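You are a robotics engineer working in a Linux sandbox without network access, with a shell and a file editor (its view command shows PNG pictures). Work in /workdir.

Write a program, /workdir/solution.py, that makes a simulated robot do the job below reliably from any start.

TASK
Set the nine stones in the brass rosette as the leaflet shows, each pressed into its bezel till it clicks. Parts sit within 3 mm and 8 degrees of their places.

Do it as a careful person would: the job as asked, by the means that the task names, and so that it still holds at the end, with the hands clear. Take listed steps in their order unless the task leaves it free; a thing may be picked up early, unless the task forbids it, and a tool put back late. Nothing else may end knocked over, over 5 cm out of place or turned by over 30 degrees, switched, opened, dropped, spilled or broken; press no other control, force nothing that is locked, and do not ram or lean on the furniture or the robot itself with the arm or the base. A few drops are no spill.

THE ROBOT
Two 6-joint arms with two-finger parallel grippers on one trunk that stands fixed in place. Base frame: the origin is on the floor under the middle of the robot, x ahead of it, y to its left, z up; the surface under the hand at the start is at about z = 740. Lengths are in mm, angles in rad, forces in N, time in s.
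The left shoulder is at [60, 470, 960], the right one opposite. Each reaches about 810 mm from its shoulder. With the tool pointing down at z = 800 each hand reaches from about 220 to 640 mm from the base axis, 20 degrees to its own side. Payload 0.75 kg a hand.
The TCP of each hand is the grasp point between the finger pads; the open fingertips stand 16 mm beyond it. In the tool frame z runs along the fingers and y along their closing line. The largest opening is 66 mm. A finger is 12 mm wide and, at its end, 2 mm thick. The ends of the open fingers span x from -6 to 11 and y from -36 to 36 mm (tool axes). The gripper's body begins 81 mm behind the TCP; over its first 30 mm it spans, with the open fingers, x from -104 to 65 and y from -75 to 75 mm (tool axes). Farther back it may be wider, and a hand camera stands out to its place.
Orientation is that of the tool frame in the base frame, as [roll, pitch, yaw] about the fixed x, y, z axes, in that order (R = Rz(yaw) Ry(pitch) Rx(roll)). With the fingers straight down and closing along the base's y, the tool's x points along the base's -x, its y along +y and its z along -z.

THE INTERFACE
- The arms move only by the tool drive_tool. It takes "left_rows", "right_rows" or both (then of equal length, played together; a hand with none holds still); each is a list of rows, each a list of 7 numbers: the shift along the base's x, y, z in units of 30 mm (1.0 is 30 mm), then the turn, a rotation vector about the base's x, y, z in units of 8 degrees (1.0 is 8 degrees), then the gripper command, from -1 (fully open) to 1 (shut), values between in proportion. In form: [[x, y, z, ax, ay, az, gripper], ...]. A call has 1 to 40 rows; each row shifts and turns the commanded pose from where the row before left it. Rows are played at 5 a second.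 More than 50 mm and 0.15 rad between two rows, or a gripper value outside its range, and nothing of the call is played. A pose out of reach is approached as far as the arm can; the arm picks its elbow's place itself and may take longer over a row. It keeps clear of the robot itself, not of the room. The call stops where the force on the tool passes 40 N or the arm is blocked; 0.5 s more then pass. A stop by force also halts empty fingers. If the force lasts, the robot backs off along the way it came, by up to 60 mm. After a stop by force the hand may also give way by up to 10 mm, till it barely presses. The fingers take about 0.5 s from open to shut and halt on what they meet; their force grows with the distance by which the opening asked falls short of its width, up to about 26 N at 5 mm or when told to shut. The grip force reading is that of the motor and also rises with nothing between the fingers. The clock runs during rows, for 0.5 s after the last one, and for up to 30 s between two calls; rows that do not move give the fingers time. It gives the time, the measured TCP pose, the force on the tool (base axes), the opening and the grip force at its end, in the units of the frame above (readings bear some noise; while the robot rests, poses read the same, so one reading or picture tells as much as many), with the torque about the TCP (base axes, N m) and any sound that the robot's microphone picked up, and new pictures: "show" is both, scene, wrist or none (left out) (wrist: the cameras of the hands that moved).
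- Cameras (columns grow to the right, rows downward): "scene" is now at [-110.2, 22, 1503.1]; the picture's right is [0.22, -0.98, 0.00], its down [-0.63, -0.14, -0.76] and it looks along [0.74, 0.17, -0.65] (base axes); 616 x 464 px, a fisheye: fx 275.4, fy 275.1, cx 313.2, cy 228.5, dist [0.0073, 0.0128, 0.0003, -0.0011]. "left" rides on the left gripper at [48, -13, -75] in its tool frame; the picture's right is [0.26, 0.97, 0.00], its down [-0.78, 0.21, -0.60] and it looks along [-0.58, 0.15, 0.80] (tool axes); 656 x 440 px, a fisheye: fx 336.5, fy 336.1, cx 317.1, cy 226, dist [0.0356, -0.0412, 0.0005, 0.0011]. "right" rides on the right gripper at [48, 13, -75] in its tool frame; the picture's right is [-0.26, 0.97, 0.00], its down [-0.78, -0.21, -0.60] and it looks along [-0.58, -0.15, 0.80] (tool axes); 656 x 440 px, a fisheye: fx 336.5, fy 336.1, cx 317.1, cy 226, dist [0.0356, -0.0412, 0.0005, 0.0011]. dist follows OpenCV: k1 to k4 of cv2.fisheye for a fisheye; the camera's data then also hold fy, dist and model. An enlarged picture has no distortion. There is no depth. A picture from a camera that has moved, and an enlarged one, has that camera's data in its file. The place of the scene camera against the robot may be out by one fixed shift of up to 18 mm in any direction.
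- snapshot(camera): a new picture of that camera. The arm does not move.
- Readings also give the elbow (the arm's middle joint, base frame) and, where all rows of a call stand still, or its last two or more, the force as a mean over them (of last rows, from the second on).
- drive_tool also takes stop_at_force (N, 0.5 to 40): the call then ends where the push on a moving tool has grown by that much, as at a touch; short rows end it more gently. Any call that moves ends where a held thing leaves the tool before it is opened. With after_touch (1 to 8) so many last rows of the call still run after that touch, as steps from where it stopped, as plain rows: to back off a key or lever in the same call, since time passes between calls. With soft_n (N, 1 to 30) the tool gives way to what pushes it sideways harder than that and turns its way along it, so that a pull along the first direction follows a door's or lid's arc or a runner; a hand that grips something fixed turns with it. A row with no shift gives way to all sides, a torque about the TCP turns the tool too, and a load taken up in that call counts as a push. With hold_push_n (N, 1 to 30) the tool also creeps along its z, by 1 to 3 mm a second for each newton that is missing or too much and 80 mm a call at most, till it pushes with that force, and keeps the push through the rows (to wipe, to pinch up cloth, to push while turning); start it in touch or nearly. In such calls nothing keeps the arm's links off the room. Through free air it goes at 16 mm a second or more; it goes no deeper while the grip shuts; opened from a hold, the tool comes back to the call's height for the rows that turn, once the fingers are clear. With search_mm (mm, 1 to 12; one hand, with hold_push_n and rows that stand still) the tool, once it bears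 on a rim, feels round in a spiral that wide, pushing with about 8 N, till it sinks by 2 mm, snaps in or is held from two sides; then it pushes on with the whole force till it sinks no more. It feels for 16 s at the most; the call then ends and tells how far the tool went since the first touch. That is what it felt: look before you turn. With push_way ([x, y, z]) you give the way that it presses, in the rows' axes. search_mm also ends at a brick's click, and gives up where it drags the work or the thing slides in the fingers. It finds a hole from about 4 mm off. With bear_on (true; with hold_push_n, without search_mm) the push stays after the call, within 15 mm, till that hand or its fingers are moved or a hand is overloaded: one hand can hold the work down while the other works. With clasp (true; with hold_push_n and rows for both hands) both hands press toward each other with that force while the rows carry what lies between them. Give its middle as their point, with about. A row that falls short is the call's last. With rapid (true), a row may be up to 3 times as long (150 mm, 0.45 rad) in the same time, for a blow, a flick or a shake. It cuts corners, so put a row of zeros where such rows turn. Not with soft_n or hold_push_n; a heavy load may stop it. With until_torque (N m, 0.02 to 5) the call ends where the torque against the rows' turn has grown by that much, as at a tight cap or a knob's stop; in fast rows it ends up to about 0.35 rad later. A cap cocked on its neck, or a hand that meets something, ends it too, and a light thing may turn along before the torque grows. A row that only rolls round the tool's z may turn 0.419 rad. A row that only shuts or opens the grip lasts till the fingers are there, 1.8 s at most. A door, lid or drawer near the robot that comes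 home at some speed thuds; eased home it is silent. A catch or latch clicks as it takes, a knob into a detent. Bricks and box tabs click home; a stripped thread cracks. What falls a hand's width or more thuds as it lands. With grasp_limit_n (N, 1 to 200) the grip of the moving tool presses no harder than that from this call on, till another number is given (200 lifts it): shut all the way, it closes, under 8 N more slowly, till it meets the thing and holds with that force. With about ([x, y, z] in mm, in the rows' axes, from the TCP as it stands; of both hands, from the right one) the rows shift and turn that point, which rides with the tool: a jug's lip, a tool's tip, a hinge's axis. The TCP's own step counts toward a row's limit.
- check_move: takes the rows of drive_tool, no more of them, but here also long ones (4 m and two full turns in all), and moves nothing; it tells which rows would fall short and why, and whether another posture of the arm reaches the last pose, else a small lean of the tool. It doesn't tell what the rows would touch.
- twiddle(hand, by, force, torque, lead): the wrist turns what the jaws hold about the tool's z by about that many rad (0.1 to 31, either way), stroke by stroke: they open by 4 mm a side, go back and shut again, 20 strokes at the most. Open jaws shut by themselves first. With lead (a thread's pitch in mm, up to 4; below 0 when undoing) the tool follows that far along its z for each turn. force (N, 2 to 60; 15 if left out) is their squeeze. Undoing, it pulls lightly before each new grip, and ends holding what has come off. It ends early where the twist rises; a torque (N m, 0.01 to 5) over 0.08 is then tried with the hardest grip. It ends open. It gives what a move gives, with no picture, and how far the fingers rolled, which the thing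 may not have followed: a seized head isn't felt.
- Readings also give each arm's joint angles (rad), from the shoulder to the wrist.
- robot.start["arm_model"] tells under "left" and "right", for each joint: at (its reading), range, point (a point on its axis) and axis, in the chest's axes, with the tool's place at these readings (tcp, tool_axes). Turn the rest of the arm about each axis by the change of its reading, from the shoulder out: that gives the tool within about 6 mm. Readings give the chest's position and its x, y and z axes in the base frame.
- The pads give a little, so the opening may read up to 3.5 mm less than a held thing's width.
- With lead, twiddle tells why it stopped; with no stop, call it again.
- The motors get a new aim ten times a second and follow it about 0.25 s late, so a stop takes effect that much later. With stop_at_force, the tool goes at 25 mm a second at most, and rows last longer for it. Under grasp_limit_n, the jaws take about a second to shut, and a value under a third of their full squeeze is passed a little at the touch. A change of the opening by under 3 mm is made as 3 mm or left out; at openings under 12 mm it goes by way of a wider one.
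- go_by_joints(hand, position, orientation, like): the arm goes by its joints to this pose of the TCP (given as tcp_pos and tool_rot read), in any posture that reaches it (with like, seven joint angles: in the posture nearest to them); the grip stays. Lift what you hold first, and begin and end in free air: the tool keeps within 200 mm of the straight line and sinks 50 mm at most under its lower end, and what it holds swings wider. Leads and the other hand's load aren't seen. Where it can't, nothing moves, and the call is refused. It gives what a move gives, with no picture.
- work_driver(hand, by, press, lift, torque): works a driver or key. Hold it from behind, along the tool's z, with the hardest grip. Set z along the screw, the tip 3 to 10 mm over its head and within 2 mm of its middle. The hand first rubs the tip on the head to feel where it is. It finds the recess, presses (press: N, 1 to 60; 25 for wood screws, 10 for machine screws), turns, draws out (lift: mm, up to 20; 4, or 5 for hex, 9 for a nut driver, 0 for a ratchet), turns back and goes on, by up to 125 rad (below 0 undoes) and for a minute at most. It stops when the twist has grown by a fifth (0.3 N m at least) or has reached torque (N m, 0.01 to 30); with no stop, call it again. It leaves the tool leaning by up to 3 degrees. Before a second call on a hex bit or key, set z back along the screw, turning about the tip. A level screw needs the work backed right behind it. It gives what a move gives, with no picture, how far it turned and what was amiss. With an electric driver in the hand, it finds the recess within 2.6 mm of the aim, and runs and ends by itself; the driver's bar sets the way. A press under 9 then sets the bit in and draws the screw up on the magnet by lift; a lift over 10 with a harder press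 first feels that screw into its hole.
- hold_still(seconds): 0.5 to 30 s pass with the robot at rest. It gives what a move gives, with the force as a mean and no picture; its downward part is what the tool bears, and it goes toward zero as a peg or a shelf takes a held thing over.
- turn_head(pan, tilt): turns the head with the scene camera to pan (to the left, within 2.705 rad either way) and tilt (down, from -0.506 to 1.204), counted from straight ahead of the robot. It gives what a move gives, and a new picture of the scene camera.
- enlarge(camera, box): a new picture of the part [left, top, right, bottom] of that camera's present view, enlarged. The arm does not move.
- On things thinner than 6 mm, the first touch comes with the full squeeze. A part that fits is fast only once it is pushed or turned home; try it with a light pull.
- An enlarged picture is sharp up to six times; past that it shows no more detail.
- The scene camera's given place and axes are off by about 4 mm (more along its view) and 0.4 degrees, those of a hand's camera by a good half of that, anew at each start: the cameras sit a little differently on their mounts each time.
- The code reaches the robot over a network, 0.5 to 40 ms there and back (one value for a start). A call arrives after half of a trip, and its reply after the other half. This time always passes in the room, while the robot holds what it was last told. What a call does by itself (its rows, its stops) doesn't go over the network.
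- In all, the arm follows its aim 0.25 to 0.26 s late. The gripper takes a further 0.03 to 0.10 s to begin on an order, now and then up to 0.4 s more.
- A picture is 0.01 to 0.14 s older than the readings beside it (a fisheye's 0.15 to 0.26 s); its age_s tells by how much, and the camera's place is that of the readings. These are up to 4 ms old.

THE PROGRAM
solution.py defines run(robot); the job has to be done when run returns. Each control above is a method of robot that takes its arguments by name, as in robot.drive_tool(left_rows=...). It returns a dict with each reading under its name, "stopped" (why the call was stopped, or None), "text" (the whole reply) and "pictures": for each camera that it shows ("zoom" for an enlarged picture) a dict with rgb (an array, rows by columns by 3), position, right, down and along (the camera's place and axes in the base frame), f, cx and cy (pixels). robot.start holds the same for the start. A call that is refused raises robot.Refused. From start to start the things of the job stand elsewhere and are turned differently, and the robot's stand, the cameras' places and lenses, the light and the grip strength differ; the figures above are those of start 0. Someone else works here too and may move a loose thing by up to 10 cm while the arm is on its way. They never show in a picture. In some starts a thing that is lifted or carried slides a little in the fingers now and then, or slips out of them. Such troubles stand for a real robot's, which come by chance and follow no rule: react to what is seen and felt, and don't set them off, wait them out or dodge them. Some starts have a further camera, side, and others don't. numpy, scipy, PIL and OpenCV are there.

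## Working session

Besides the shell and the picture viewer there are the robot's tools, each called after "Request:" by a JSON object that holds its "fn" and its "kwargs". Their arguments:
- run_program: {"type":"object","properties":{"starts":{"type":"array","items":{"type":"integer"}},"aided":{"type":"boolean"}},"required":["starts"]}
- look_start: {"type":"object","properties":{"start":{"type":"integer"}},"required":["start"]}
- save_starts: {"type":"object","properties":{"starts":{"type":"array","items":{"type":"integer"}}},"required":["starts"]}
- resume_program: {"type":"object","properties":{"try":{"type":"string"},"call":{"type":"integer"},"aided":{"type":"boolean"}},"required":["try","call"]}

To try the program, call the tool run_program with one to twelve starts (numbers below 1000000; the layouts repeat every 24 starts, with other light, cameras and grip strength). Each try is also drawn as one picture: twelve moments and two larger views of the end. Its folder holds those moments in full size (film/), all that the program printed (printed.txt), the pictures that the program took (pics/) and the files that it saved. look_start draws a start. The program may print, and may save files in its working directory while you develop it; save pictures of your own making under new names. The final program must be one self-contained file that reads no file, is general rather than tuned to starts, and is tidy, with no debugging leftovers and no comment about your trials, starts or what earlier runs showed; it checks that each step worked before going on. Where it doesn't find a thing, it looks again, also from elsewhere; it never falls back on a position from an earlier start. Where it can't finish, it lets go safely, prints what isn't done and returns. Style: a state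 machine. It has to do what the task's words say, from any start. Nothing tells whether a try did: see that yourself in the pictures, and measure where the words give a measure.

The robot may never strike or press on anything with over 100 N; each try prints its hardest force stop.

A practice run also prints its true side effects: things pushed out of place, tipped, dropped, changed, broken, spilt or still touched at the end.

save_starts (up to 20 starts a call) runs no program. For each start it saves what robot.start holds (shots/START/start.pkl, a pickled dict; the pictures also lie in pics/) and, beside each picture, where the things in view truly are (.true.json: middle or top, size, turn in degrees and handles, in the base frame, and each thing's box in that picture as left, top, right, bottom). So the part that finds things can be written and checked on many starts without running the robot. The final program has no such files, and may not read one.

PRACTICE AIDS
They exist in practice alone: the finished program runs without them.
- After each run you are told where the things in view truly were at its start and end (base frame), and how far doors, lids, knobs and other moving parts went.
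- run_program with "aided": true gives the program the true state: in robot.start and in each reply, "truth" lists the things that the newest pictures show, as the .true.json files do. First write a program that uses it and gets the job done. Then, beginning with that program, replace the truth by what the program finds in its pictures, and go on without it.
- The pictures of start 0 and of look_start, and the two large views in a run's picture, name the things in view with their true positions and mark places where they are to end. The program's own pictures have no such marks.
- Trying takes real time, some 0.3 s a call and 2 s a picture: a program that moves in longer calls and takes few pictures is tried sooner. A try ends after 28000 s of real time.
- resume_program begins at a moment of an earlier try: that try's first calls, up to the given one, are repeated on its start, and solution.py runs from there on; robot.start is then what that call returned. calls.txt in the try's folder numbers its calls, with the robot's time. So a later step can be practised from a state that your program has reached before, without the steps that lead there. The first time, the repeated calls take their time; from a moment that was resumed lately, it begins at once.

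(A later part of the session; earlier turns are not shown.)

```bash
cd /workdir; head -c 4500 runs/007_start0/printed.txt
```

```text
gbj 2.2 [ -3. -17.   2.  -2.  -3.   1.]
-226 [3.14 0.   3.14] right hand would fall short: row 14, 15, 16 (row 14: the arm would meet the robot's body; short by 5.0 mm and 0.0 rad; no clear posture reaches the last pose from here)
0 [3.14 0.   3.14] right hand would fall short: row 14, 15, 16 (row 14: the arm would meet the robot's body; short by 6.0 mm and 0.0 rad; no clear posture reaches the last pose from here)
-226 [-3.14  0.   -1.57] right hand would fall short: row 11, 12, 13, 14, 15, 16 (row 11: the arm would meet the robot's body; short by 9.0 mm and 0.0 rad; no clear posture reaches the last pose from here)
0 [-3.14  0.   -1.57] right hand would fall short: row 11, 12, 13, 14, 15, 16 (row 11: the arm would meet the robot's body; short by 9.0 mm and 0.0 rad; no clear posture reaches the last pose from here)
-226 [-3.14  0.   -0.  ] right hand would fall short: row 14, 15, 16 (row 14: the arm would meet the robot's body; short by 5.0 mm and 0.0 rad; no clear posture reaches the last pose from here)
0 [-3.14  0.   -0.  ] right hand would fall short: row 14, 15, 16 (row 14: the arm would meet the robot's body; short by 5.0 mm and 0.0 rad; no clear posture reaches the last pose from here)
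-226 [ 3.14 -0.35  3.14] right hand would fall short: row 16 (row 16: the arm would meet the robot's body; short by 12.0 mm and 0.0 rad; no clear posture reaches the last pose from here)
0 [ 3.14 -0.35  3.14] right hand would fall short: row 16 (row 16: the arm would meet the robot's body; short by 12.0 mm and 0.0 rad; no clear posture reaches the last pose from here)
gbj 3.8 [  4.  -2. -14.  -2.  -6.   5.]
765 [416.1, -401.4, 763.5] [-0.89, 0.22, 1.5] [-0.9, 0.1, 1.6] [ 2. -2. -5. -2. -9.  5.]
755 [415.8, -401.5, 755.9] [-5.7, -1.5, 11.33] [-6.5, -2.1, 12.7] [  2.   5.  -5.  -2. -18.   5.]
6 go right t 8.5 p [ 416.  -401.9  756.2] e [-4.  -1.9 11.2] [-0.1  0.9  0.1] F [-15.84, -3.05, 34.65] w 0.0 0.1 stopped in row 3 (right hand): the force on the tool passed its limit at 44 N (the readings are from after the stop); the commanded pose is now the measured one ['stops so far: 1, the hardest at 44 N', 'stopped in row 3 (right hand): the force on the tool passed its limit at 44 N (the readings are from after the stop); the commanded pose is now the measured one']
745 [416.0, -401.9, 756.2] [-15.84, -3.05, 34.65] [-0.8, -0.1, 1.6] [  1.  -7.  13.  -3. -22.   6.]
7 go right t 10.2 p [ 415.4 -401.9  821.9] e [-4.6 -1.9 -8.1] [-0.2  1.  -0.1] F [-0.21, -0.39, -2.84] w 0.0 0.1  ['stops so far: 1, the hardest at 44 N']
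8 gbj t 11.9 p [ 594.1 -399.9  792.6] e [-5.9  0.1 -7.4] [-0.   0.9 -0.1] F [-6.3, -1.8, 1.4] w 0.0 0.1  ['stops so far: 1, the hardest at 44 N']
gbj 11.9 [ -0.  -2. -22.  -2.   9.  -2.]
9 go right t 13.3 p [ 597.  -399.6  771.6] e [-3.   0.4 -3.4] [ 0.   0.5 -0. ] F [0.53, 0.1, 1.51] w 0.0 0.0  ['stops so far: 1, the hardest at 44 N']
10 go right t 14.4 p [ 597.3 -400.2  761.4] e [-2.7 -0.2 -3.6] [ 0.   0.4 -0. ] F [1.02, -0.04, 1.44] w 0.0 0.1  ['stops so far: 1, the hardest at 44 N']
765 [597.3, -400.2, 761.4] [1.02, -0.04, 1.44] [1.8, 0.2, 1.9] [ -0.  -3. -10.  -2.   4.   2.]
11 go right t 15.6 p [ 597.3 -400.   755.9] e [-2.7  0.   0.9] [ 0.   0.4 -0. ] F [-3.25, -0.02, 7.92] w 0.0 0.0  ['stops so far: 1, the hardest at 44 N']
755 [597.3, -400.0, 755.9] [-3.25, -0.02, 7.92] [-3.9, -0.9, 8.3] [ -0.   5. -10.  -2.  -4.   2.]
12 go right t 16.7 p [ 597.6 -399.9  755.5] e [-2.4  0.1 10.5] [ 0.1  0.3 -0. ] F [-12.84, -1.3, 22.68] w 0.0 0.1  ['stops so far: 1, the hardest at 44 N']
745 [597.6, -399.9, 755.5] [-12.84, -1.3, 22.68] [-13.7, -1.6, 23.7] [ -0.  24. -12.  -2. -20.   2.]
13 go right t 17.7 p [ 597.3 -399.9  755.9] e [-2.7  0.1 20.9] [ 0.1  0.5 -0. ] F [-22.51, -1.88, 31.26] w 0.0 0.0 stopped in row 3 (right hand): the force on the tool passed its limit at 43 N (the readings are from after the stop); the commanded pose is now the measured one ['stops so far: 2, the hardest at 44 N', 'stopped in row 3 (right hand): the force on the tool passed its limit at 43 N (the readings are from after the stop); the commanded pose is now the measured one']
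735 [597.3, -399.9, 755.9] [-22.51, -1.88, 31.26] [0.4, 0.0, 7.1] [  1.  -6.  13.  -2. -16.   4.]
14 go right t 19.4 p [ 597.8 -402.4  816.8] e [ -2.2  -2.4 -13.2] [-0.1  1.  -0. ] F [0.24, -0.1, -2.27] w 0.0 0.0  ['stops so far: 2, the hardest at 44 N']
15 gbj t 20.9 p [ 495.1 -402.5  785.4] e [ -4.9  -2.5 -14.6] [-0.1  1.8 -0.2] F [4.9, 1.3, -2.8] w 0.0 0.1  ['stops so far
```

```bash
cd /workdir; ls; ls dev runs shots; cat dev/lib0.py
```

```text
dev
pics
runs
shots
solution.py
start0
dev:
cal.py
col.py
fits1.pkl
fits2.pkl
g0.py
lib0.py
m1.py
m2.py
mont.py
ortho.py
s1.py

runs:
002_start1
003_start0
004_start0
005_start0
006_start6
007_start0

shots:
0
1
10
11
2
3
4
5
6
7
8
9
import numpy as np, pickle, cv2
from scipy.spatial.transform import Rotation as Rot
LOG=[]; VERB=False
DOWN=Rot.from_matrix(np.diag([-1,1,-1.]))
SH={'left':np.array([60,470,960.]),'right':np.array([60,-470,960.])}
def tool(yaw,lean=0):
    return Rot.from_euler('z',yaw,degrees=True)*Rot.from_euler('y',-lean,degrees=True)*DOWN
def pose(r,h):
    return np.array(r[h+'_tcp_pos'],float), Rot.from_euler('xyz',r[h+'_tool_rot'])
def rows(p0,R0,p1,R1,g,step=35):
    d=np.array(p1)-p0; w=(R1*R0.inv()).as_rotvec()
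    n=int(max(np.linalg.norm(d)/step,np.linalg.norm(w)/0.13))+1
    return [[float(v) for v in list(d/n/30)+list(w/n/np.radians(8))+[g]]]*n
class X:
    def __init__(s,robot):
        s.robot=robot; s.r=robot.start; LOG.append(('start',s.r))
        s.C={h:pose(s.r,h) for h in SH}; s.g={h:-1 for h in SH}
    def keep(s,tag,r,h=None):
        LOG.append((tag,r))
        if 'clock' in r: s.r=r
        if h:
            p,R=pose(r,h); e=(R*s.C[h][1].inv()).as_rotvec(degrees=True)
            extra=[l for l in r['text'].split('\n') if not any(l.startswith(k) for k in('clock','left_','right_','chest','head','left joints','right joints'))]
            if VERB or r["stopped"] or extra: print(len(LOG)-1,tag,'t',r['clock'],'p',p,'e',np.round(p-s.C[h][0],1),np.round(e,1),'F',r.get(h+'_mean force',r[h+'_contact_force']),'w',r[h+'_width'],r[h+'_grip_force'],r['stopped'] or '',extra or '')
        return r
    def go(s,h,p=None,R=None,g=None,still=3,step=35,**kw):
        p=s.C[h][0] if p is None else np.array(p,float); R=s.C[h][1] if R is None else R
        if g is not None: s.g[h]=g
        rr=rows(*s.C[h],p,R,s.g[h],step)+[[0,0,0,0,0,0,s.g[h]]]*still
        while len(rr)>40:
            s.robot.drive_tool(**{h+'_rows':rr[:40]}); rr=rr[40:]
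        r=s.robot.drive_tool(**{h+'_rows':rr},**kw)
        s.C[h]=(p,R)
        s.keep('go %s'%h,r,h)
        if r['stopped'] or 'out of reach' in r['text']: s.C[h]=pose(r,h)
        return r
    def by(s,h,d,**kw): return s.go(h,s.C[h][0]+d,**kw)
    def zoom(s,cam,box):
        r=s.robot.enlarge(camera=cam,box=[int(v) for v in box]); r['_state']={k:v for k,v in s.r.items() if k not in('pictures','text')}; r['_cam']=cam
        LOG.append(('zoom '+cam,r)); return r['pictures']['zoom']
    def truth(s,name):
        for t in s.r.get('truth',[]):
            if name in t['name']: return t
    def save(s): pickle.dump(LOG,open('log.pkl','wb'))
def proj_fish(pic,P):
    d=np.atleast_2d(P)-pic['position']; c=d@np.array([pic['right'],pic['down'],pic['along']]).T
    r=np.hypot(c[:,0],c[:,1]); th=np.arctan2(r,c[:,2]); k=pic['dist']
    t=th*(1+k[0]*th**2+k[1]*th**4+k[2]*th**6+k[3]*th**8)
    return np.c_[pic['cx']+pic['f']*t*c[:,0]/r,pic['cy']+pic['fy']*t*c[:,1]/r]
SG={'left':-1,'right':1}
def _rz(a): c,s=np.cos(a),np.sin(a); return np.array([[c,-s,0],[s,c,0],[0,0,1]])
def _ry(a): c,s=np.cos(a),np.sin(a); return np.array([[c,0,s],[0,1,0],[-s,0,c]])
L1,A1,L2,L3=np.hypot(59.55,300),np.arctan2(59.55,300),300.,199.8
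def fk(h,q):
    s=SG[h]; A=_rz(s*q[0]); B=A@_ry(q[1]+q[2]); R=B@_rz(s*q[3])@_ry(q[4])@_rz(s*q[5])
    return SH[h]+L1*(A@_ry(q[1]+A1))[:,2]+L2*B[:,2]+L3*R[:,2],R
def ik(h,p,R):
    s=SG[h]; w=p-L3*R[:,2]-SH[h]; r=np.hypot(w[0],w[1]); d=np.linalg.norm(w)
    c=(d*d-L1*L1-L2*L2)/(2*L1*L2)
    if abs(c)>1: return None
    b=np.arccos(c); up=np.arctan2(r,w[2])-np.arctan2(L2*np.sin(b),L1+L2*np.cos(b))
    q0=s*np.arctan2(w[1],w[0]); q1=up-A1; q2=b+A1
    M=(_rz(s*q0)@_ry(q1+q2)).T@R
    return np.array([q0,q1,q2,s*np.arctan2(M[1,2],M[0,2]),np.arccos(M[2,2]),s*np.arctan2(M[2,1],-M[2,0])])
def joints(r,h): return np.delete(r[h+'_joint angles'],2)
LIM=np.array([[-3,3],[-1.8,1.19],[0.33,3.05],[-3,3],[-1.8,2.17],[-3.0,3.0]])
def ok(h,p,R):
    q=ik(h,np.array(p,float),R.as_matrix())
    return q is not None and np.all(q>LIM[:,0]) and np.all(q<LIM[:,1])
def goj(x,h,p,R,**kw):
    q0=ik(h,x.C[h][0],x.C[h][1].as_matrix()); q1=ik(h,np.array(p,float),R.as_matrix())
    n=int(np.abs(q1-q0).max()/0.9)+1
    for i in range(1,n):
        pp,RR=fk(h,q0+(q1-q0)*i/n); pp=x.C[h][0]+(p-x.C[h][0])/(n-i+1)
        x.robot.drive_tool(**{h+'_rows':rows(*x.C[h],pp,Rot.from_matrix(RR),x.g[h])}); x.C[h]=(pp,Rot.from_matrix(RR))
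    return x.go(h,p,R,**kw)
```

```bash
cd /workdir; cat dev/g0.py; cat dev/m1.py; cat dev/s1.py
```

```text
import numpy as np, cv2, pickle
from scipy.spatial.transform import Rotation as Rot
from scipy.ndimage import gaussian_filter1d
def T_(R,p): M=np.eye(4); M[:3,:3]=R; M[:3,3]=p; return M
def inv(M): return T_(M[:3,:3].T,-M[:3,:3].T@M[:3,3])
def tf(M,P): return P@M[:3,:3].T+M[:3,3]
def ex(d): return T_(Rot.from_rotvec(d[3:]).as_matrix(),d[:3])
def lg(M): return np.r_[M[:3,3],Rot.from_matrix(M[:3,:3]).as_rotvec()]
def rz(a): return Rot.from_euler('z',a,degrees=True).as_matrix()
class View:
    def __init__(s,p):
        s.rgb=p['rgb']; s.f=p['f']; s.c=np.array([p['cx'],p['cy']])
        s.cam=T_(Rot.from_matrix(np.array([p['right'],p['down'],p['along']]).T).as_matrix(),p['position'])
        s.img=cv2.GaussianBlur(s.rgb.astype('f'),(0,0),0.7)
        R,G,B=s.img.transpose(2,0,1)
        y=(np.minimum(R,G*1.3)-B)/(R+12)
        s.brass=np.maximum(np.clip(y/0.5,0,1),np.clip((np.minimum(R,G)-225)/25,0,1)).astype('f')
        s.dark=cv2.dilate(cv2.morphologyEx(((s.img.max(2)<60)&(y<0.2)).astype('u1'),cv2.MORPH_OPEN,np.ones((7,7))),np.ones((9,9)))
    def px(s,P): return s.c+s.f*P[...,:2]/P[...,2:]
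    def at(s,im,u,b=0): return cv2.remap(im,u[...,0].astype('f'),u[...,1].astype('f'),cv2.INTER_LINEAR,borderMode=cv2.BORDER_CONSTANT,borderValue=b)
def resample(V,step,margin=0.0):
    P=[];N=[];I=[]
    for i,(a,b) in enumerate(zip(V,np.roll(V,-1,0))):
        L=np.linalg.norm(b-a); n=max(1,int(round((L-2*margin)/step))); d=(b-a)/L
        for t in (np.arange(n)+.5)/n: P.append(a+d*(margin+t*(L-2*margin))); N.append([d[1],-d[0]]); I.append(i)
    return np.array(P),np.array(N),np.array(I)
def ccw(V):
    V=np.array(V,float); a=np.sum(V[:,0]*np.roll(V[:,1],-1)-V[:,1]*np.roll(V[:,0],-1))
    return V if a>0 else V[::-1]
def plate(R0=66,r=32,n=12):
    h=np.pi/8; rn=R0*np.cos(h)+np.sqrt(r*r-(R0*np.sin(h))**2); a=np.arctan2(rn*np.sin(h),rn*np.cos(h)-R0)
    t=np.linspace(-a,a,n+1)[:-1]; L=np.c_[R0+r*np.cos(t),r*np.sin(t)]
    return np.vstack([L@rz(45*k)[:2,:2].T for k in range(8)])
def solve(v,M,P,n,d,w,M0,sig,scale):
    """M: object in camera. P object pts, n image normals, d offsets px"""
    tgt=np.sum(v.px(tf(M,P))*n,1)+d
    for it in range(6):
        C=tf(M,P); r=np.sum(v.px(C)*n,1)-tgt
        g=v.f/C[:,2:]*np.c_[n,-np.sum(n*C[:,:2],1)/C[:,2]]@M[:3,:3]
        J=np.c_[g,np.cross(P,g)]; W=w/(1+(r/scale)**2)**2/scale**2 if it else w/(1+(r/scale/3)**2)/scale**2
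        H=J.T@(J*W[:,None])+np.diag(1/sig**2)
        M=M@ex(-np.linalg.solve(H,J.T@(W*r)+lg(inv(M0)@M)/sig**2))
    return M,r,H
def peak(S,t):
    i=np.clip(S.argmax(1),1,S.shape[1]-2); k=np.arange(len(S)); a,b,c=S[k,i-1],S[k,i],S[k,i+1]
    return t[i]+(t[1]-t[0])*np.clip(0.5*(a-c)/np.minimum(a-2*b+c,-1e-6),-1,1),b
import sys; sys.path.insert(0,'dev')
from g0 import *
def pp(L): return ccw([((441-y)/3.5,(429-x)/3.5) for x,y in L])
def circ(c,a,b,n): t=np.arange(n)*2*np.pi/n; return np.c_[c[0]+a*np.cos(t),c[1]+b*np.sin(t)]
t=np.radians(np.linspace(60,300,11))
s=np.linspace(-1,1,7)[:-1]; mq=np.r_[np.c_[19.5*s,-9.6*(1-s*s)],np.c_[-19.5*s,9.6*(1-s*s)]]
RIM=[circ((0,0),20.5,20.5,16),circ((0,-66),11.7,16.7,16),circ((0,66),15.3,15.3,6),
 ccw(np.r_[[[88,0]],np.c_[63.5+12.5*np.cos(t),12.5*np.sin(t)]]),
 pp([(600,548),(614,552),(641,645),(630,657),(541,620),(537,605)]),
 pp([(206,289),(273,216),(285,214),(315,276),(315,289),(277,327),(266,327),(206,300)]),
 ccw(np.array([(12.7,10),(10,12.7),(-10,12.7),(-12.7,10),(-12.7,-10),(-10,-12.7),(10,-12.7),(12.7,-10)])@rz(45)[:2,:2].T+[46.7,-46.7]),
 ccw(np.array([(9.7,14),(7,16.7),(-7,16.7),(-9.7,14),(-9.7,-14),(-7,-16.7),(7,-16.7),(9.7,-14)])+[-66,0]),
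 ccw(mq@rz(135)[:2,:2].T+[-46.7,46.7])]
PL=plate()
def coarse(v,M):
    g=np.arange(-140,140.); X,Y=np.meshgrid(g,g); C=tf(M,np.stack([X,Y,X*0+5],-1)); u=v.px(C)
    im=v.at((v.brass*2-1)*(1-v.dark),u)*(C[...,2]>10); best=(-1e9,)
    for a in range(-8,9,2):
        m=np.zeros((220,220),'u1'); cv2.fillPoly(m,[np.int32((PL@rz(a)[:2,:2].T+110)*16)],1,shift=4); m=m.astype('f')
        k=cv2.GaussianBlur(m,(0,0),1)-cv2.GaussianBlur(m,(0,0),6)
        S=cv2.matchTemplate(im.astype('f'),k,cv2.TM_CCORR); _,mx,_,l=cv2.minMaxLoc(S)
        if mx>best[0]: best=(mx,a,l)
    return M@T_(rz(best[1]),[best[2][0]-30,best[2][1]-30,0])
def meas(v,M,P,N,rng,kind):
    u=v.px(tf(M,P)); tg=v.px(tf(M,P+np.c_[-N[:,1],N[:,0],0*N[:,0]]*.1))-u; n=np.c_[tg[:,1],-tg[:,0]]; n/=np.linalg.norm(n,axis=1)[:,None]
    k=np.sum((v.px(tf(M,P+np.c_[N,0*N[:,0]]))-u)*n,1); n*=np.sign(k)[:,None]; k=abs(k)
    t=np.arange(-rng,rng+.01,.5); sc=v.f/tf(M,P)[:,2]
    U=u[:,None]+n[:,None]*t[None,:,None]
    f=lambda o:v.at(v.brass,U+(n*o[:,None])[:,None])
    if kind=='rim':
        hw=1.1*(k+sc)/2; S=(f(hw+1.2)+f(-hw-1.2))/2-(f(hw-1.2)+f(-hw+1.2))/2
    else: S=f(-1.5+0*k)-f(1.5+0*k)
    d,w=peak(S,t); bad=v.at(v.dark,U,1).max(1)>0
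    return n,d,np.clip(w-0.1,0,0.4)*~bad
def fit(v,M0):
    M=coarse(v,M0)
    A=[resample(V,2.5,0.5) for V in RIM]; P=np.vstack([a[0] for a in A]); N=np.vstack([a[1] for a in A]); P=np.c_[P,P[:,0]*0+10]
    Q,NQ,_=resample(PL,3); kq=~((Q[:,0]>90)&(abs(Q[:,1])<12)); Q=Q[kq];NQ=NQ[kq]
    for rng in(25,16,10,6,4,3):
        cam=inv(M)[:3,3]; Q3=np.c_[Q,np.where(np.sum((cam[:2]-Q)*NQ,1)>0,1.2,4.8)]
        a=meas(v,M,P,N,rng,'rim'); b=meas(v,M,Q3,NQ,rng,'pl'); n,d,w=[np.concatenate(z) for z in zip(a,b)]
        M,r,H=solve(v,M,np.r_[P,Q3],n,d,w,M0,np.array([20,20,20,.1,.1,.1]),max(0.7,rng/4))
    return M,np.sum((w>0.05)&(abs(r)<1.5))/max(1,np.sum(w>0.05)),np.sum(w>0.05)
if __name__=='__main__':
    L=pickle.load(open('runs/006_start6/log.pkl','rb')); W=T_(np.eye(3),[510,-110,740]); out=[]
    np.set_printoptions(precision=1,suppress=True,linewidth=160)
    for tag,r in L:
        if tag.startswith('zoom'):
            v=View(r['pictures']['zoom']); M0=inv(v.cam)@W; M,q,n=fit(v,M0); true=W@inv(M)
            print(tag,'%.2f'%q,n,true[:3,3]-v.cam[:3,3],np.degrees(lg(true@inv(v.cam))[3:]))
            out.append((tag,r,M,q))
    pickle.dump(out,open('dev/fits1.pkl','wb'))
import sys; sys.path.insert(0,'dev')
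from g0 import *
from m2 import shapes,ANG,ell,offset
from lib0 import pose
np.set_printoptions(precision=2,suppress=True,linewidth=170)
S=shapes(pickle.load(open('dev/fits2.pkl','rb'))[0]); S['eye']=ell(18.6,18.6,40)
NAME=dict(triangle='tri',eye='eye',oblong='oblong',square='square',hexagon='hexa',oval='oval',drop='drop',marquise='marq',trapeze='trap')
def body(k,hg=12,top=.6,pw=1.0,grow=0):
    V=offset(S[k],grow); rings=[(1,0),(1,hg)]
    if k in('eye','oval','drop','marq'): rings+=[(np.cos(t)**pw,hg+(17-hg)*np.sin(t)) for t in np.radians([22,45,68,85])]
    else: rings+=[(top,17)]
    return np.vstack([np.c_[V*s,V[:,0]*0+z] for s,z in rings])
def sil(v,M,X,step=3):
    u=v.px(tf(M,X)); h=cv2.convexHull(u.astype('f'),returnPoints=False)[:,0]; A=[];B=[];Tt=[];N=[]
    for a,b in zip(h,np.roll(h,-1)):
        d=u[b]-u[a]; L=np.linalg.norm(d); n=max(1,int(round(L/step)))
        if L<1: continue
        for t in (np.arange(n)+.5)/n: A.append(a);B.append(b);Tt.append(t);N.append([d[1]/L,-d[0]/L])
    return np.array(A),np.array(B),np.array(Tt)[:,None],np.array(N)
def edge(v,u,n,rng):
    t=np.arange(-rng,rng+.01,.5); U=u[:,None]+n[:,None]*t[None,:,None]
    a=v.at(v.img,U+n[:,None]*1.5); b=v.at(v.img,U-n[:,None]*1.5)
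    S=np.linalg.norm(a-b,axis=2)/(np.linalg.norm(a+b,axis=2).mean(1,keepdims=True)+20)*np.exp(-.5*(t/rng)**2); return peak(S,t)
if __name__=='__main__':
    L=pickle.load(open('runs/005_start0/log.pkl','rb')); T={t['name']:t for t in L[0][1]['truth']}; ims=[]
    for tag,r in L:
        if '_name' not in r: continue
        k=NAME[r['_name']]; t=[t for n,t in T.items() if r['_name'] in n][0]; v=View(r['pictures']['zoom'])
        W=T_(rz(t['yaw']+90+(ANG[k] or 0)),[*t['centre'][:2],740]); M0=inv(v.cam)@W
        c=v.img-v.img.mean(2,keepdims=True); m=(np.linalg.norm(c,axis=2)/(v.img.mean(2)+15)>.22) if k!='hexa' else v.img.max(2)<0.55*np.median(v.img.max(2))
        n,lab,st,cen=cv2.connectedComponentsWithStats(cv2.morphologyEx(m.astype('u1'),cv2.MORPH_OPEN,np.ones((5,5)))); i=1+np.argmin(np.linalg.norm(cen[1:]-328,axis=1)+1e4*(st[1:,4]<3000))
        X=body(k); hull=cv2.convexHull(cv2.findNonZero((lab==i).astype('u1'))); mm=cv2.moments(hull); M=M0.copy()
        for _ in range(2):
            m2=cv2.moments(cv2.convexHull(v.px(tf(M,X)).astype('f'))); M[:2,3]+=(np.array([mm['m10'],mm['m01']])/mm['m00']-np.array([m2['m10'],m2['m01']])/m2['m00'])*M[2,3]/v.f
        x=np.array([12,.6,1.,0.]); x0=x.copy()
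        for rng in(14,10,7,5,4,3,3,3):
            X=body(k,*x); A,B,tt,n=sil(v,M,X); P=X[A]*(1-tt)+X[B]*tt; d,w=edge(v,v.px(tf(M,P)),n,rng); w=np.clip(w/.1,0,1)
            M,res,H=solve(v,M,P,n,d,w,M0,np.array([5,5,5,.05,.05,.05]),max(.7,rng/4))
        print(k,'med',np.median(abs(res)).round(2),lg(inv(M0)@M)*[1,1,1,57.3,57.3,57.3])
        im=v.rgb[:,:,::-1].copy(); u=v.px(tf(M,X)); cc=u.mean(0).astype(int); im=cv2.resize((255*(im/255.)**.7).astype('u1'),None,fx=1,fy=1)
        for q in np.r_[u]: cv2.circle(im,tuple(np.int32(q*16)),20,(255,255,255),-1,cv2.LINE_AA,4)
        ims.append(cv2.getRectSubPix(im,(340,340),tuple(map(float,cc))))
    ims=ims[::2]+[ims[1],ims[3],ims[13]]
    cv2.imwrite('pics/a.png',np.vstack([np.hstack(ims[i:i+4]) for i in(0,4,8)]))
```

```bash
cd /workdir; cat dev/m2.py; cat dev/cal.py; cat dev/col.py; cat dev/mont.py
```

```text
import sys; sys.path.insert(0,'dev')
from g0 import *
np.set_printoptions(precision=2,suppress=True,linewidth=160)
def offset(V,c):
    d=np.roll(V,-1,0)-V; d/=np.linalg.norm(d,axis=1)[:,None]; n=np.c_[d[:,1],-d[:,0]]; m=np.roll(n,1,0)
    return V+c*(n+m)/(1+np.sum(n*m,1))[:,None]
def sym(H):
    H=np.array(H,float); return np.r_[H,(H*[1,-1])[::-1][abs(H[::-1,1])>1e-9]]
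def ell(a,b,n): t=np.arange(n)*2*np.pi/n; return np.c_[a*np.cos(t),b*np.sin(t)]
def cutrect(a,b,c,d): return sym([(a,b-d),(a-c,b),(c-a,b),(-a,b-d)])
P0=dict(eye=[19.0],hexa=[13.56],oval=[15,10],oblong=[15,1.4,2.2],square=[11,11,2.,2.],
 tri=[14.5,2.7,-4.9,13.9,-9.5,11.3],trap=[9,12.9,7.5,14.5,-9.7,8.5,-11,7],
 marq=[17.3,11.7,5,5.8,8,9],drop=[18.2,1.3,1.5,10.2,-2.9,11,-7.5,10,-11.5,6.9,-13.7,2.5],
 sec=[1.0,1.9,0.35,0.75,1.1,1.15],plate=[32,4.5,.8])
ANG=dict(eye=None,drop=0,trap=45,hexa=90,marq=135,oblong=180,tri=225,oval=270,square=315)
def shapes(p):
    S={}
    S['eye']=ell(p['eye'][0],p['eye'][0],16); S['hexa']=ell(p['hexa'][0],p['hexa'][0],6)@rz(30)[:2,:2].T
    S['oval']=ell(*p['oval'],16); S['oblong']=cutrect(8,*p['oblong']); S['square']=cutrect(*p['square'])
    S['tri']=sym(np.reshape(p['tri'],(-1,2))); S['trap']=sym(np.reshape(p['trap'],(-1,2)))
    m=p['marq']; S['marq']=sym([(m[0],0),(m[1],m[2]),(m[3],m[4]),(0,m[5]),(-m[3],m[4]),(-m[1],m[2]),(-m[0],0)])
    S['drop']=sym(np.reshape(p['drop'],(-1,2)))
    return S
def place(k,V): return V if ANG[k] is None else (V+[66,0])@rz(ANG[k])[:2,:2].T
C=1.7
def counts(V,step): return [max(1,int(round(np.linalg.norm(b-a)/step))) for a,b in zip(V,np.roll(V,-1,0))]
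def samp(V,cnt):
    i=np.repeat(np.arange(len(V)),cnt); t=np.concatenate([(np.arange(n)+.5)/n for n in cnt]); d=np.roll(V,-1,0)-V
    n=d/np.linalg.norm(d,axis=1)[:,None]; return V[i]+d[i]*t[:,None],np.c_[n[:,1],-n[:,0]][i]
CN={k:counts(offset(V,C),2) for k,V in shapes(P0).items()}; CP=counts(plate(),3)
def model(p):
    A=[samp(place(k,offset(V,C)),CN[k]) for k,V in shapes(p).items()]; P=np.vstack([a[0] for a in A]); N=np.vstack([a[1] for a in A])
    s=p['sec']; cs=np.array([(-s[0],-s[1]),(-s[2],0),(s[3],0),(s[4],-s[5])])
    X=np.concatenate([P[:,None]+N[:,None]*cs[None,:,:1],np.broadcast_to(10+cs[None,:,1:],(len(P),4,1))],2)
    Q,NQ=samp(plate(66,p['plate'][0]),CP); z=np.array(p['plate'])[[1,1,2,2]]
    Y=np.concatenate([np.repeat(Q[:,None],4,1),np.broadcast_to(z[None,:,None],(len(Q),4,1))],2)
    return np.r_[X,X,Y],np.r_[N,-N,NQ],np.r_[np.ones(2*len(P)),-np.ones(len(Q))]
def predict(v,M,X,N):
    c=X.mean(1); u=v.px(tf(M,c)); tg=v.px(tf(M,c+np.c_[-N[:,1],N[:,0],0*N[:,0]]*.1))-u; n=np.c_[tg[:,1],-tg[:,0]]; n/=np.linalg.norm(n,axis=1)[:,None]
    n*=np.sign(np.sum((v.px(tf(M,c+np.c_[N,0*N[:,0]]))-u)*n,1))[:,None]
    j=np.einsum('nkj,nj->nk',v.px(tf(M,X)),n).argmax(1); return j,n
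def meas(v,M,X,N,sg,rng):
    j,n=predict(v,M,X,N); P=X[np.arange(len(X)),j]; u=v.px(tf(M,P)); t=np.arange(-rng,rng+.01,.5); U=u[:,None]+n[:,None]*t[None,:,None]
    S=(v.at(v.brass,U+n[:,None])-v.at(v.brass,U-n[:,None]))*sg[:,None]; d,w=peak(S,t)
    w=np.clip(w-0.15,0,0.3)*(v.at(v.dark,U,1).max(1)==0)*~((P[:,0]>90)&(abs(P[:,1])<13))*(abs(d)<rng-.3)
    return j,P,n,d,w
if __name__=='__main__':
    F=[[View(r['pictures']['zoom']),M] for tag,r,M,q in pickle.load(open('dev/fits1.pkl','rb'))[2:]]
    keys=list(P0); flat=lambda p:np.concatenate([p[k] for k in keys]).astype(float)
    def unflat(x): return dict(zip(keys,np.split(x,np.cumsum([len(P0[k]) for k in keys])[:-1])))
    x=flat(P0)
    for it,rng in enumerate((5,5,4,4,3,3,2.5,2.5,2.5,2.5)):
        X,N,sg=model(unflat(x)); dX=np.array([(model(unflat(x+1e-3*e))[0]-X)/1e-3 for e in np.eye(len(x))])
        H=np.eye(len(x))*1.0; b=np.zeros(len(x)); rr=[]
        for f in F:
            v,M=f; j,P,n,d,w=meas(v,M,X,N,sg,rng); sc=max(.6,rng/4)
            M,r,_=solve(v,M,P,n,d,w,M,np.array([20,20,20,.1,.1,.1]),sc); f[1]=M
            Cc=tf(M,P); g=v.f/Cc[:,2:]*np.c_[n,-np.sum(n*Cc[:,:2],1)/Cc[:,2]]@M[:3,:3]; J=np.c_[g,np.cross(P,g)]
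            K=np.einsum('pnj,nj->np',dX[:,np.arange(len(P)),j],g); W=w/(1+(r/sc)**2)
            K=K-J@np.linalg.solve(J.T@(J*W[:,None]),J.T@(K*W[:,None])); H+=K.T@(K*W[:,None]); b+=K.T@(W*r); rr.append(r[w>0])
        x=x-np.linalg.solve(H,b); rr=np.concatenate(rr); print(it,np.median(abs(rr)),np.mean(abs(rr)<1))
    for k,val in unflat(x).items(): print(k,val)
    pickle.dump((unflat(x),[f[1] for f in F]),open('dev/fits2.pkl','wb'))
    from ortho import ortho
    a=ortho(F,9.8,(0,0),90,8,0.8)
    for k,V in shapes(unflat(x)).items():
        for q in place(k,offset(V,C)): cv2.circle(a,(int((90-q[1])*8),int((90-q[0])*8)),2,(0,0,255),-1)
    cv2.imwrite('pics/a.png',a); cv2.imwrite('pics/b.png',ortho(F,5.2,(20,20),90,7,0.7))
import sys; sys.path.insert(0,'dev')
from g0 import *
from lib0 import fk,ik,pose,joints,SH,SG
from scipy.optimize import least_squares
np.set_printoptions(precision=2,suppress=True,linewidth=170)
F=pickle.load(open('dev/fits1.pkl','rb'))[2:]; Ms=pickle.load(open('dev/fits2.pkl','rb'))[1]
W=T_(np.eye(3),[510,-110,740])
for h in('right','left'):
    D=[]
    for (tag,r,_,_),M in zip(F,Ms):
        if h in tag:
            v=View(r['pictures']['zoom']); p,R=pose(r['_state'],h); Tr=T_(R.as_matrix(),p); q=ik(h,p,R.as_matrix())
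            X=inv(Tr)@v.cam; true=W@inv(M); Tt=true@inv(X)
            D.append((q,X,true,r['_state'][h+'_mean force']))
            qt=ik(h,Tt[:3,3],Tt[:3,:3])
            print(q,'tool err',Tt[:3,3]-p,np.degrees(lg(Tt@inv(Tr))[3:]),'dq deg',np.degrees(qt-q) if qt is not None else '')
    print(D[0][1],D[-1][1][:3,3])
    def res(x,pr=True):
        out=[]
        for q,X,true,f in D:
            p,R=fk(h,q+x[:6]); E=inv(true)@T_(R,p)@X@ex(x[6:12]); out.append(lg(E)*[1,1,1,200,200,200])
        return np.r_[np.ravel(out),x[:6]/.05,x[6:9]/2,x[9:12]/.004] if pr else np.array(out)
    s=least_squares(res,np.zeros(12)); print(np.degrees(s.x[:6]),s.x[6:9],np.degrees(s.x[9:])); r=res(s.x,False); print('rms',r[:,:3].std(0),np.degrees(r[:,3:].std(0)/200))
import pickle,json,numpy as np,cv2
np.set_printoptions(precision=2,suppress=True,linewidth=170)
U=np.array([[1,-1,0],[1,1,-2]])/np.sqrt([[2],[6]])
A={}
for s in range(12):
    d=pickle.load(open(f'shots/{s}/start.pkl','rb')); ws=[]
    for cam in('scene','left','right'):
        im=d['pictures'][cam]['rgb'].astype('f'); l=np.log(im+10); c=l@U.T
        ok=(np.linalg.norm(c,axis=2)<.35)&(im.min(2)>70)&(im.max(2)<240)
        if cam=='scene': 
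            b=[t for t in json.load(open(f'shots/{s}/pics/000_{cam}.true.json'))['things'] if 'rosette' in t['name']][0].get('box')
            if b: m=np.zeros_like(ok); m[b[1]:b[3]+20,b[0]-60:b[2]+60]=1; ok&=m
        w=np.median(im[ok],0); ws.append(w); w=w/w.mean(); l=np.log(im/w+10); c=l@U.T
        for t in json.load(open(f'shots/{s}/pics/000_{cam}.true.json'))['things']:
            if 'box' not in t: continue
            b=t['box']
            if b[0]<0 or b[1]<0 or b[2]>=im.shape[1]: continue
            cc=c[b[1]:b[3],b[0]:b[2]].reshape(-1,2); mg=np.linalg.norm(cc,axis=1); k=mg>=np.percentile(mg,65); m=np.median(cc[k],0)
            A.setdefault(t['name'],[]).append((np.degrees(np.arctan2(m[1],m[0])),np.linalg.norm(m),np.percentile(l[b[1]:b[3],b[0]:b[2]].mean(2),25)-np.log(ws[-1].mean()+10)))
    print(s,*ws)
for k,v in A.items():
    v=np.array(v); print(k.ljust(28),len(v),'hue',np.percentile(v[:,0],[0,10,50,90,100]),'mag',np.percentile(v[:,1],[0,10,50,90,100]),'lum',np.percentile(v[:,2],[10,50,90]))
import sys,cv2,numpy as np
out=sys.argv[1]; nc=int(sys.argv[2]); w=int(sys.argv[3]); fs=sys.argv[4:]
ims=[cv2.imread(f) for f in fs]
ims=[cv2.resize(i,(w,int(i.shape[0]*w/i.shape[1])),interpolation=cv2.INTER_AREA) for i in ims]
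for i,f in zip(ims,fs): cv2.putText(i,f.split('/')[-1][:-4],(4,14),0,0.5,(0,0,255),1)
h=max(i.shape[0] for i in ims)
ims=[np.pad(i,((0,h-i.shape[0]),(0,0),(0,0))) for i in ims]
while len(ims)%nc: ims.append(np.zeros_like(ims[0]))
cv2.imwrite(out,np.vstack([np.hstack(ims[i:i+nc]) for i in range(0,len(ims),nc)]))
```

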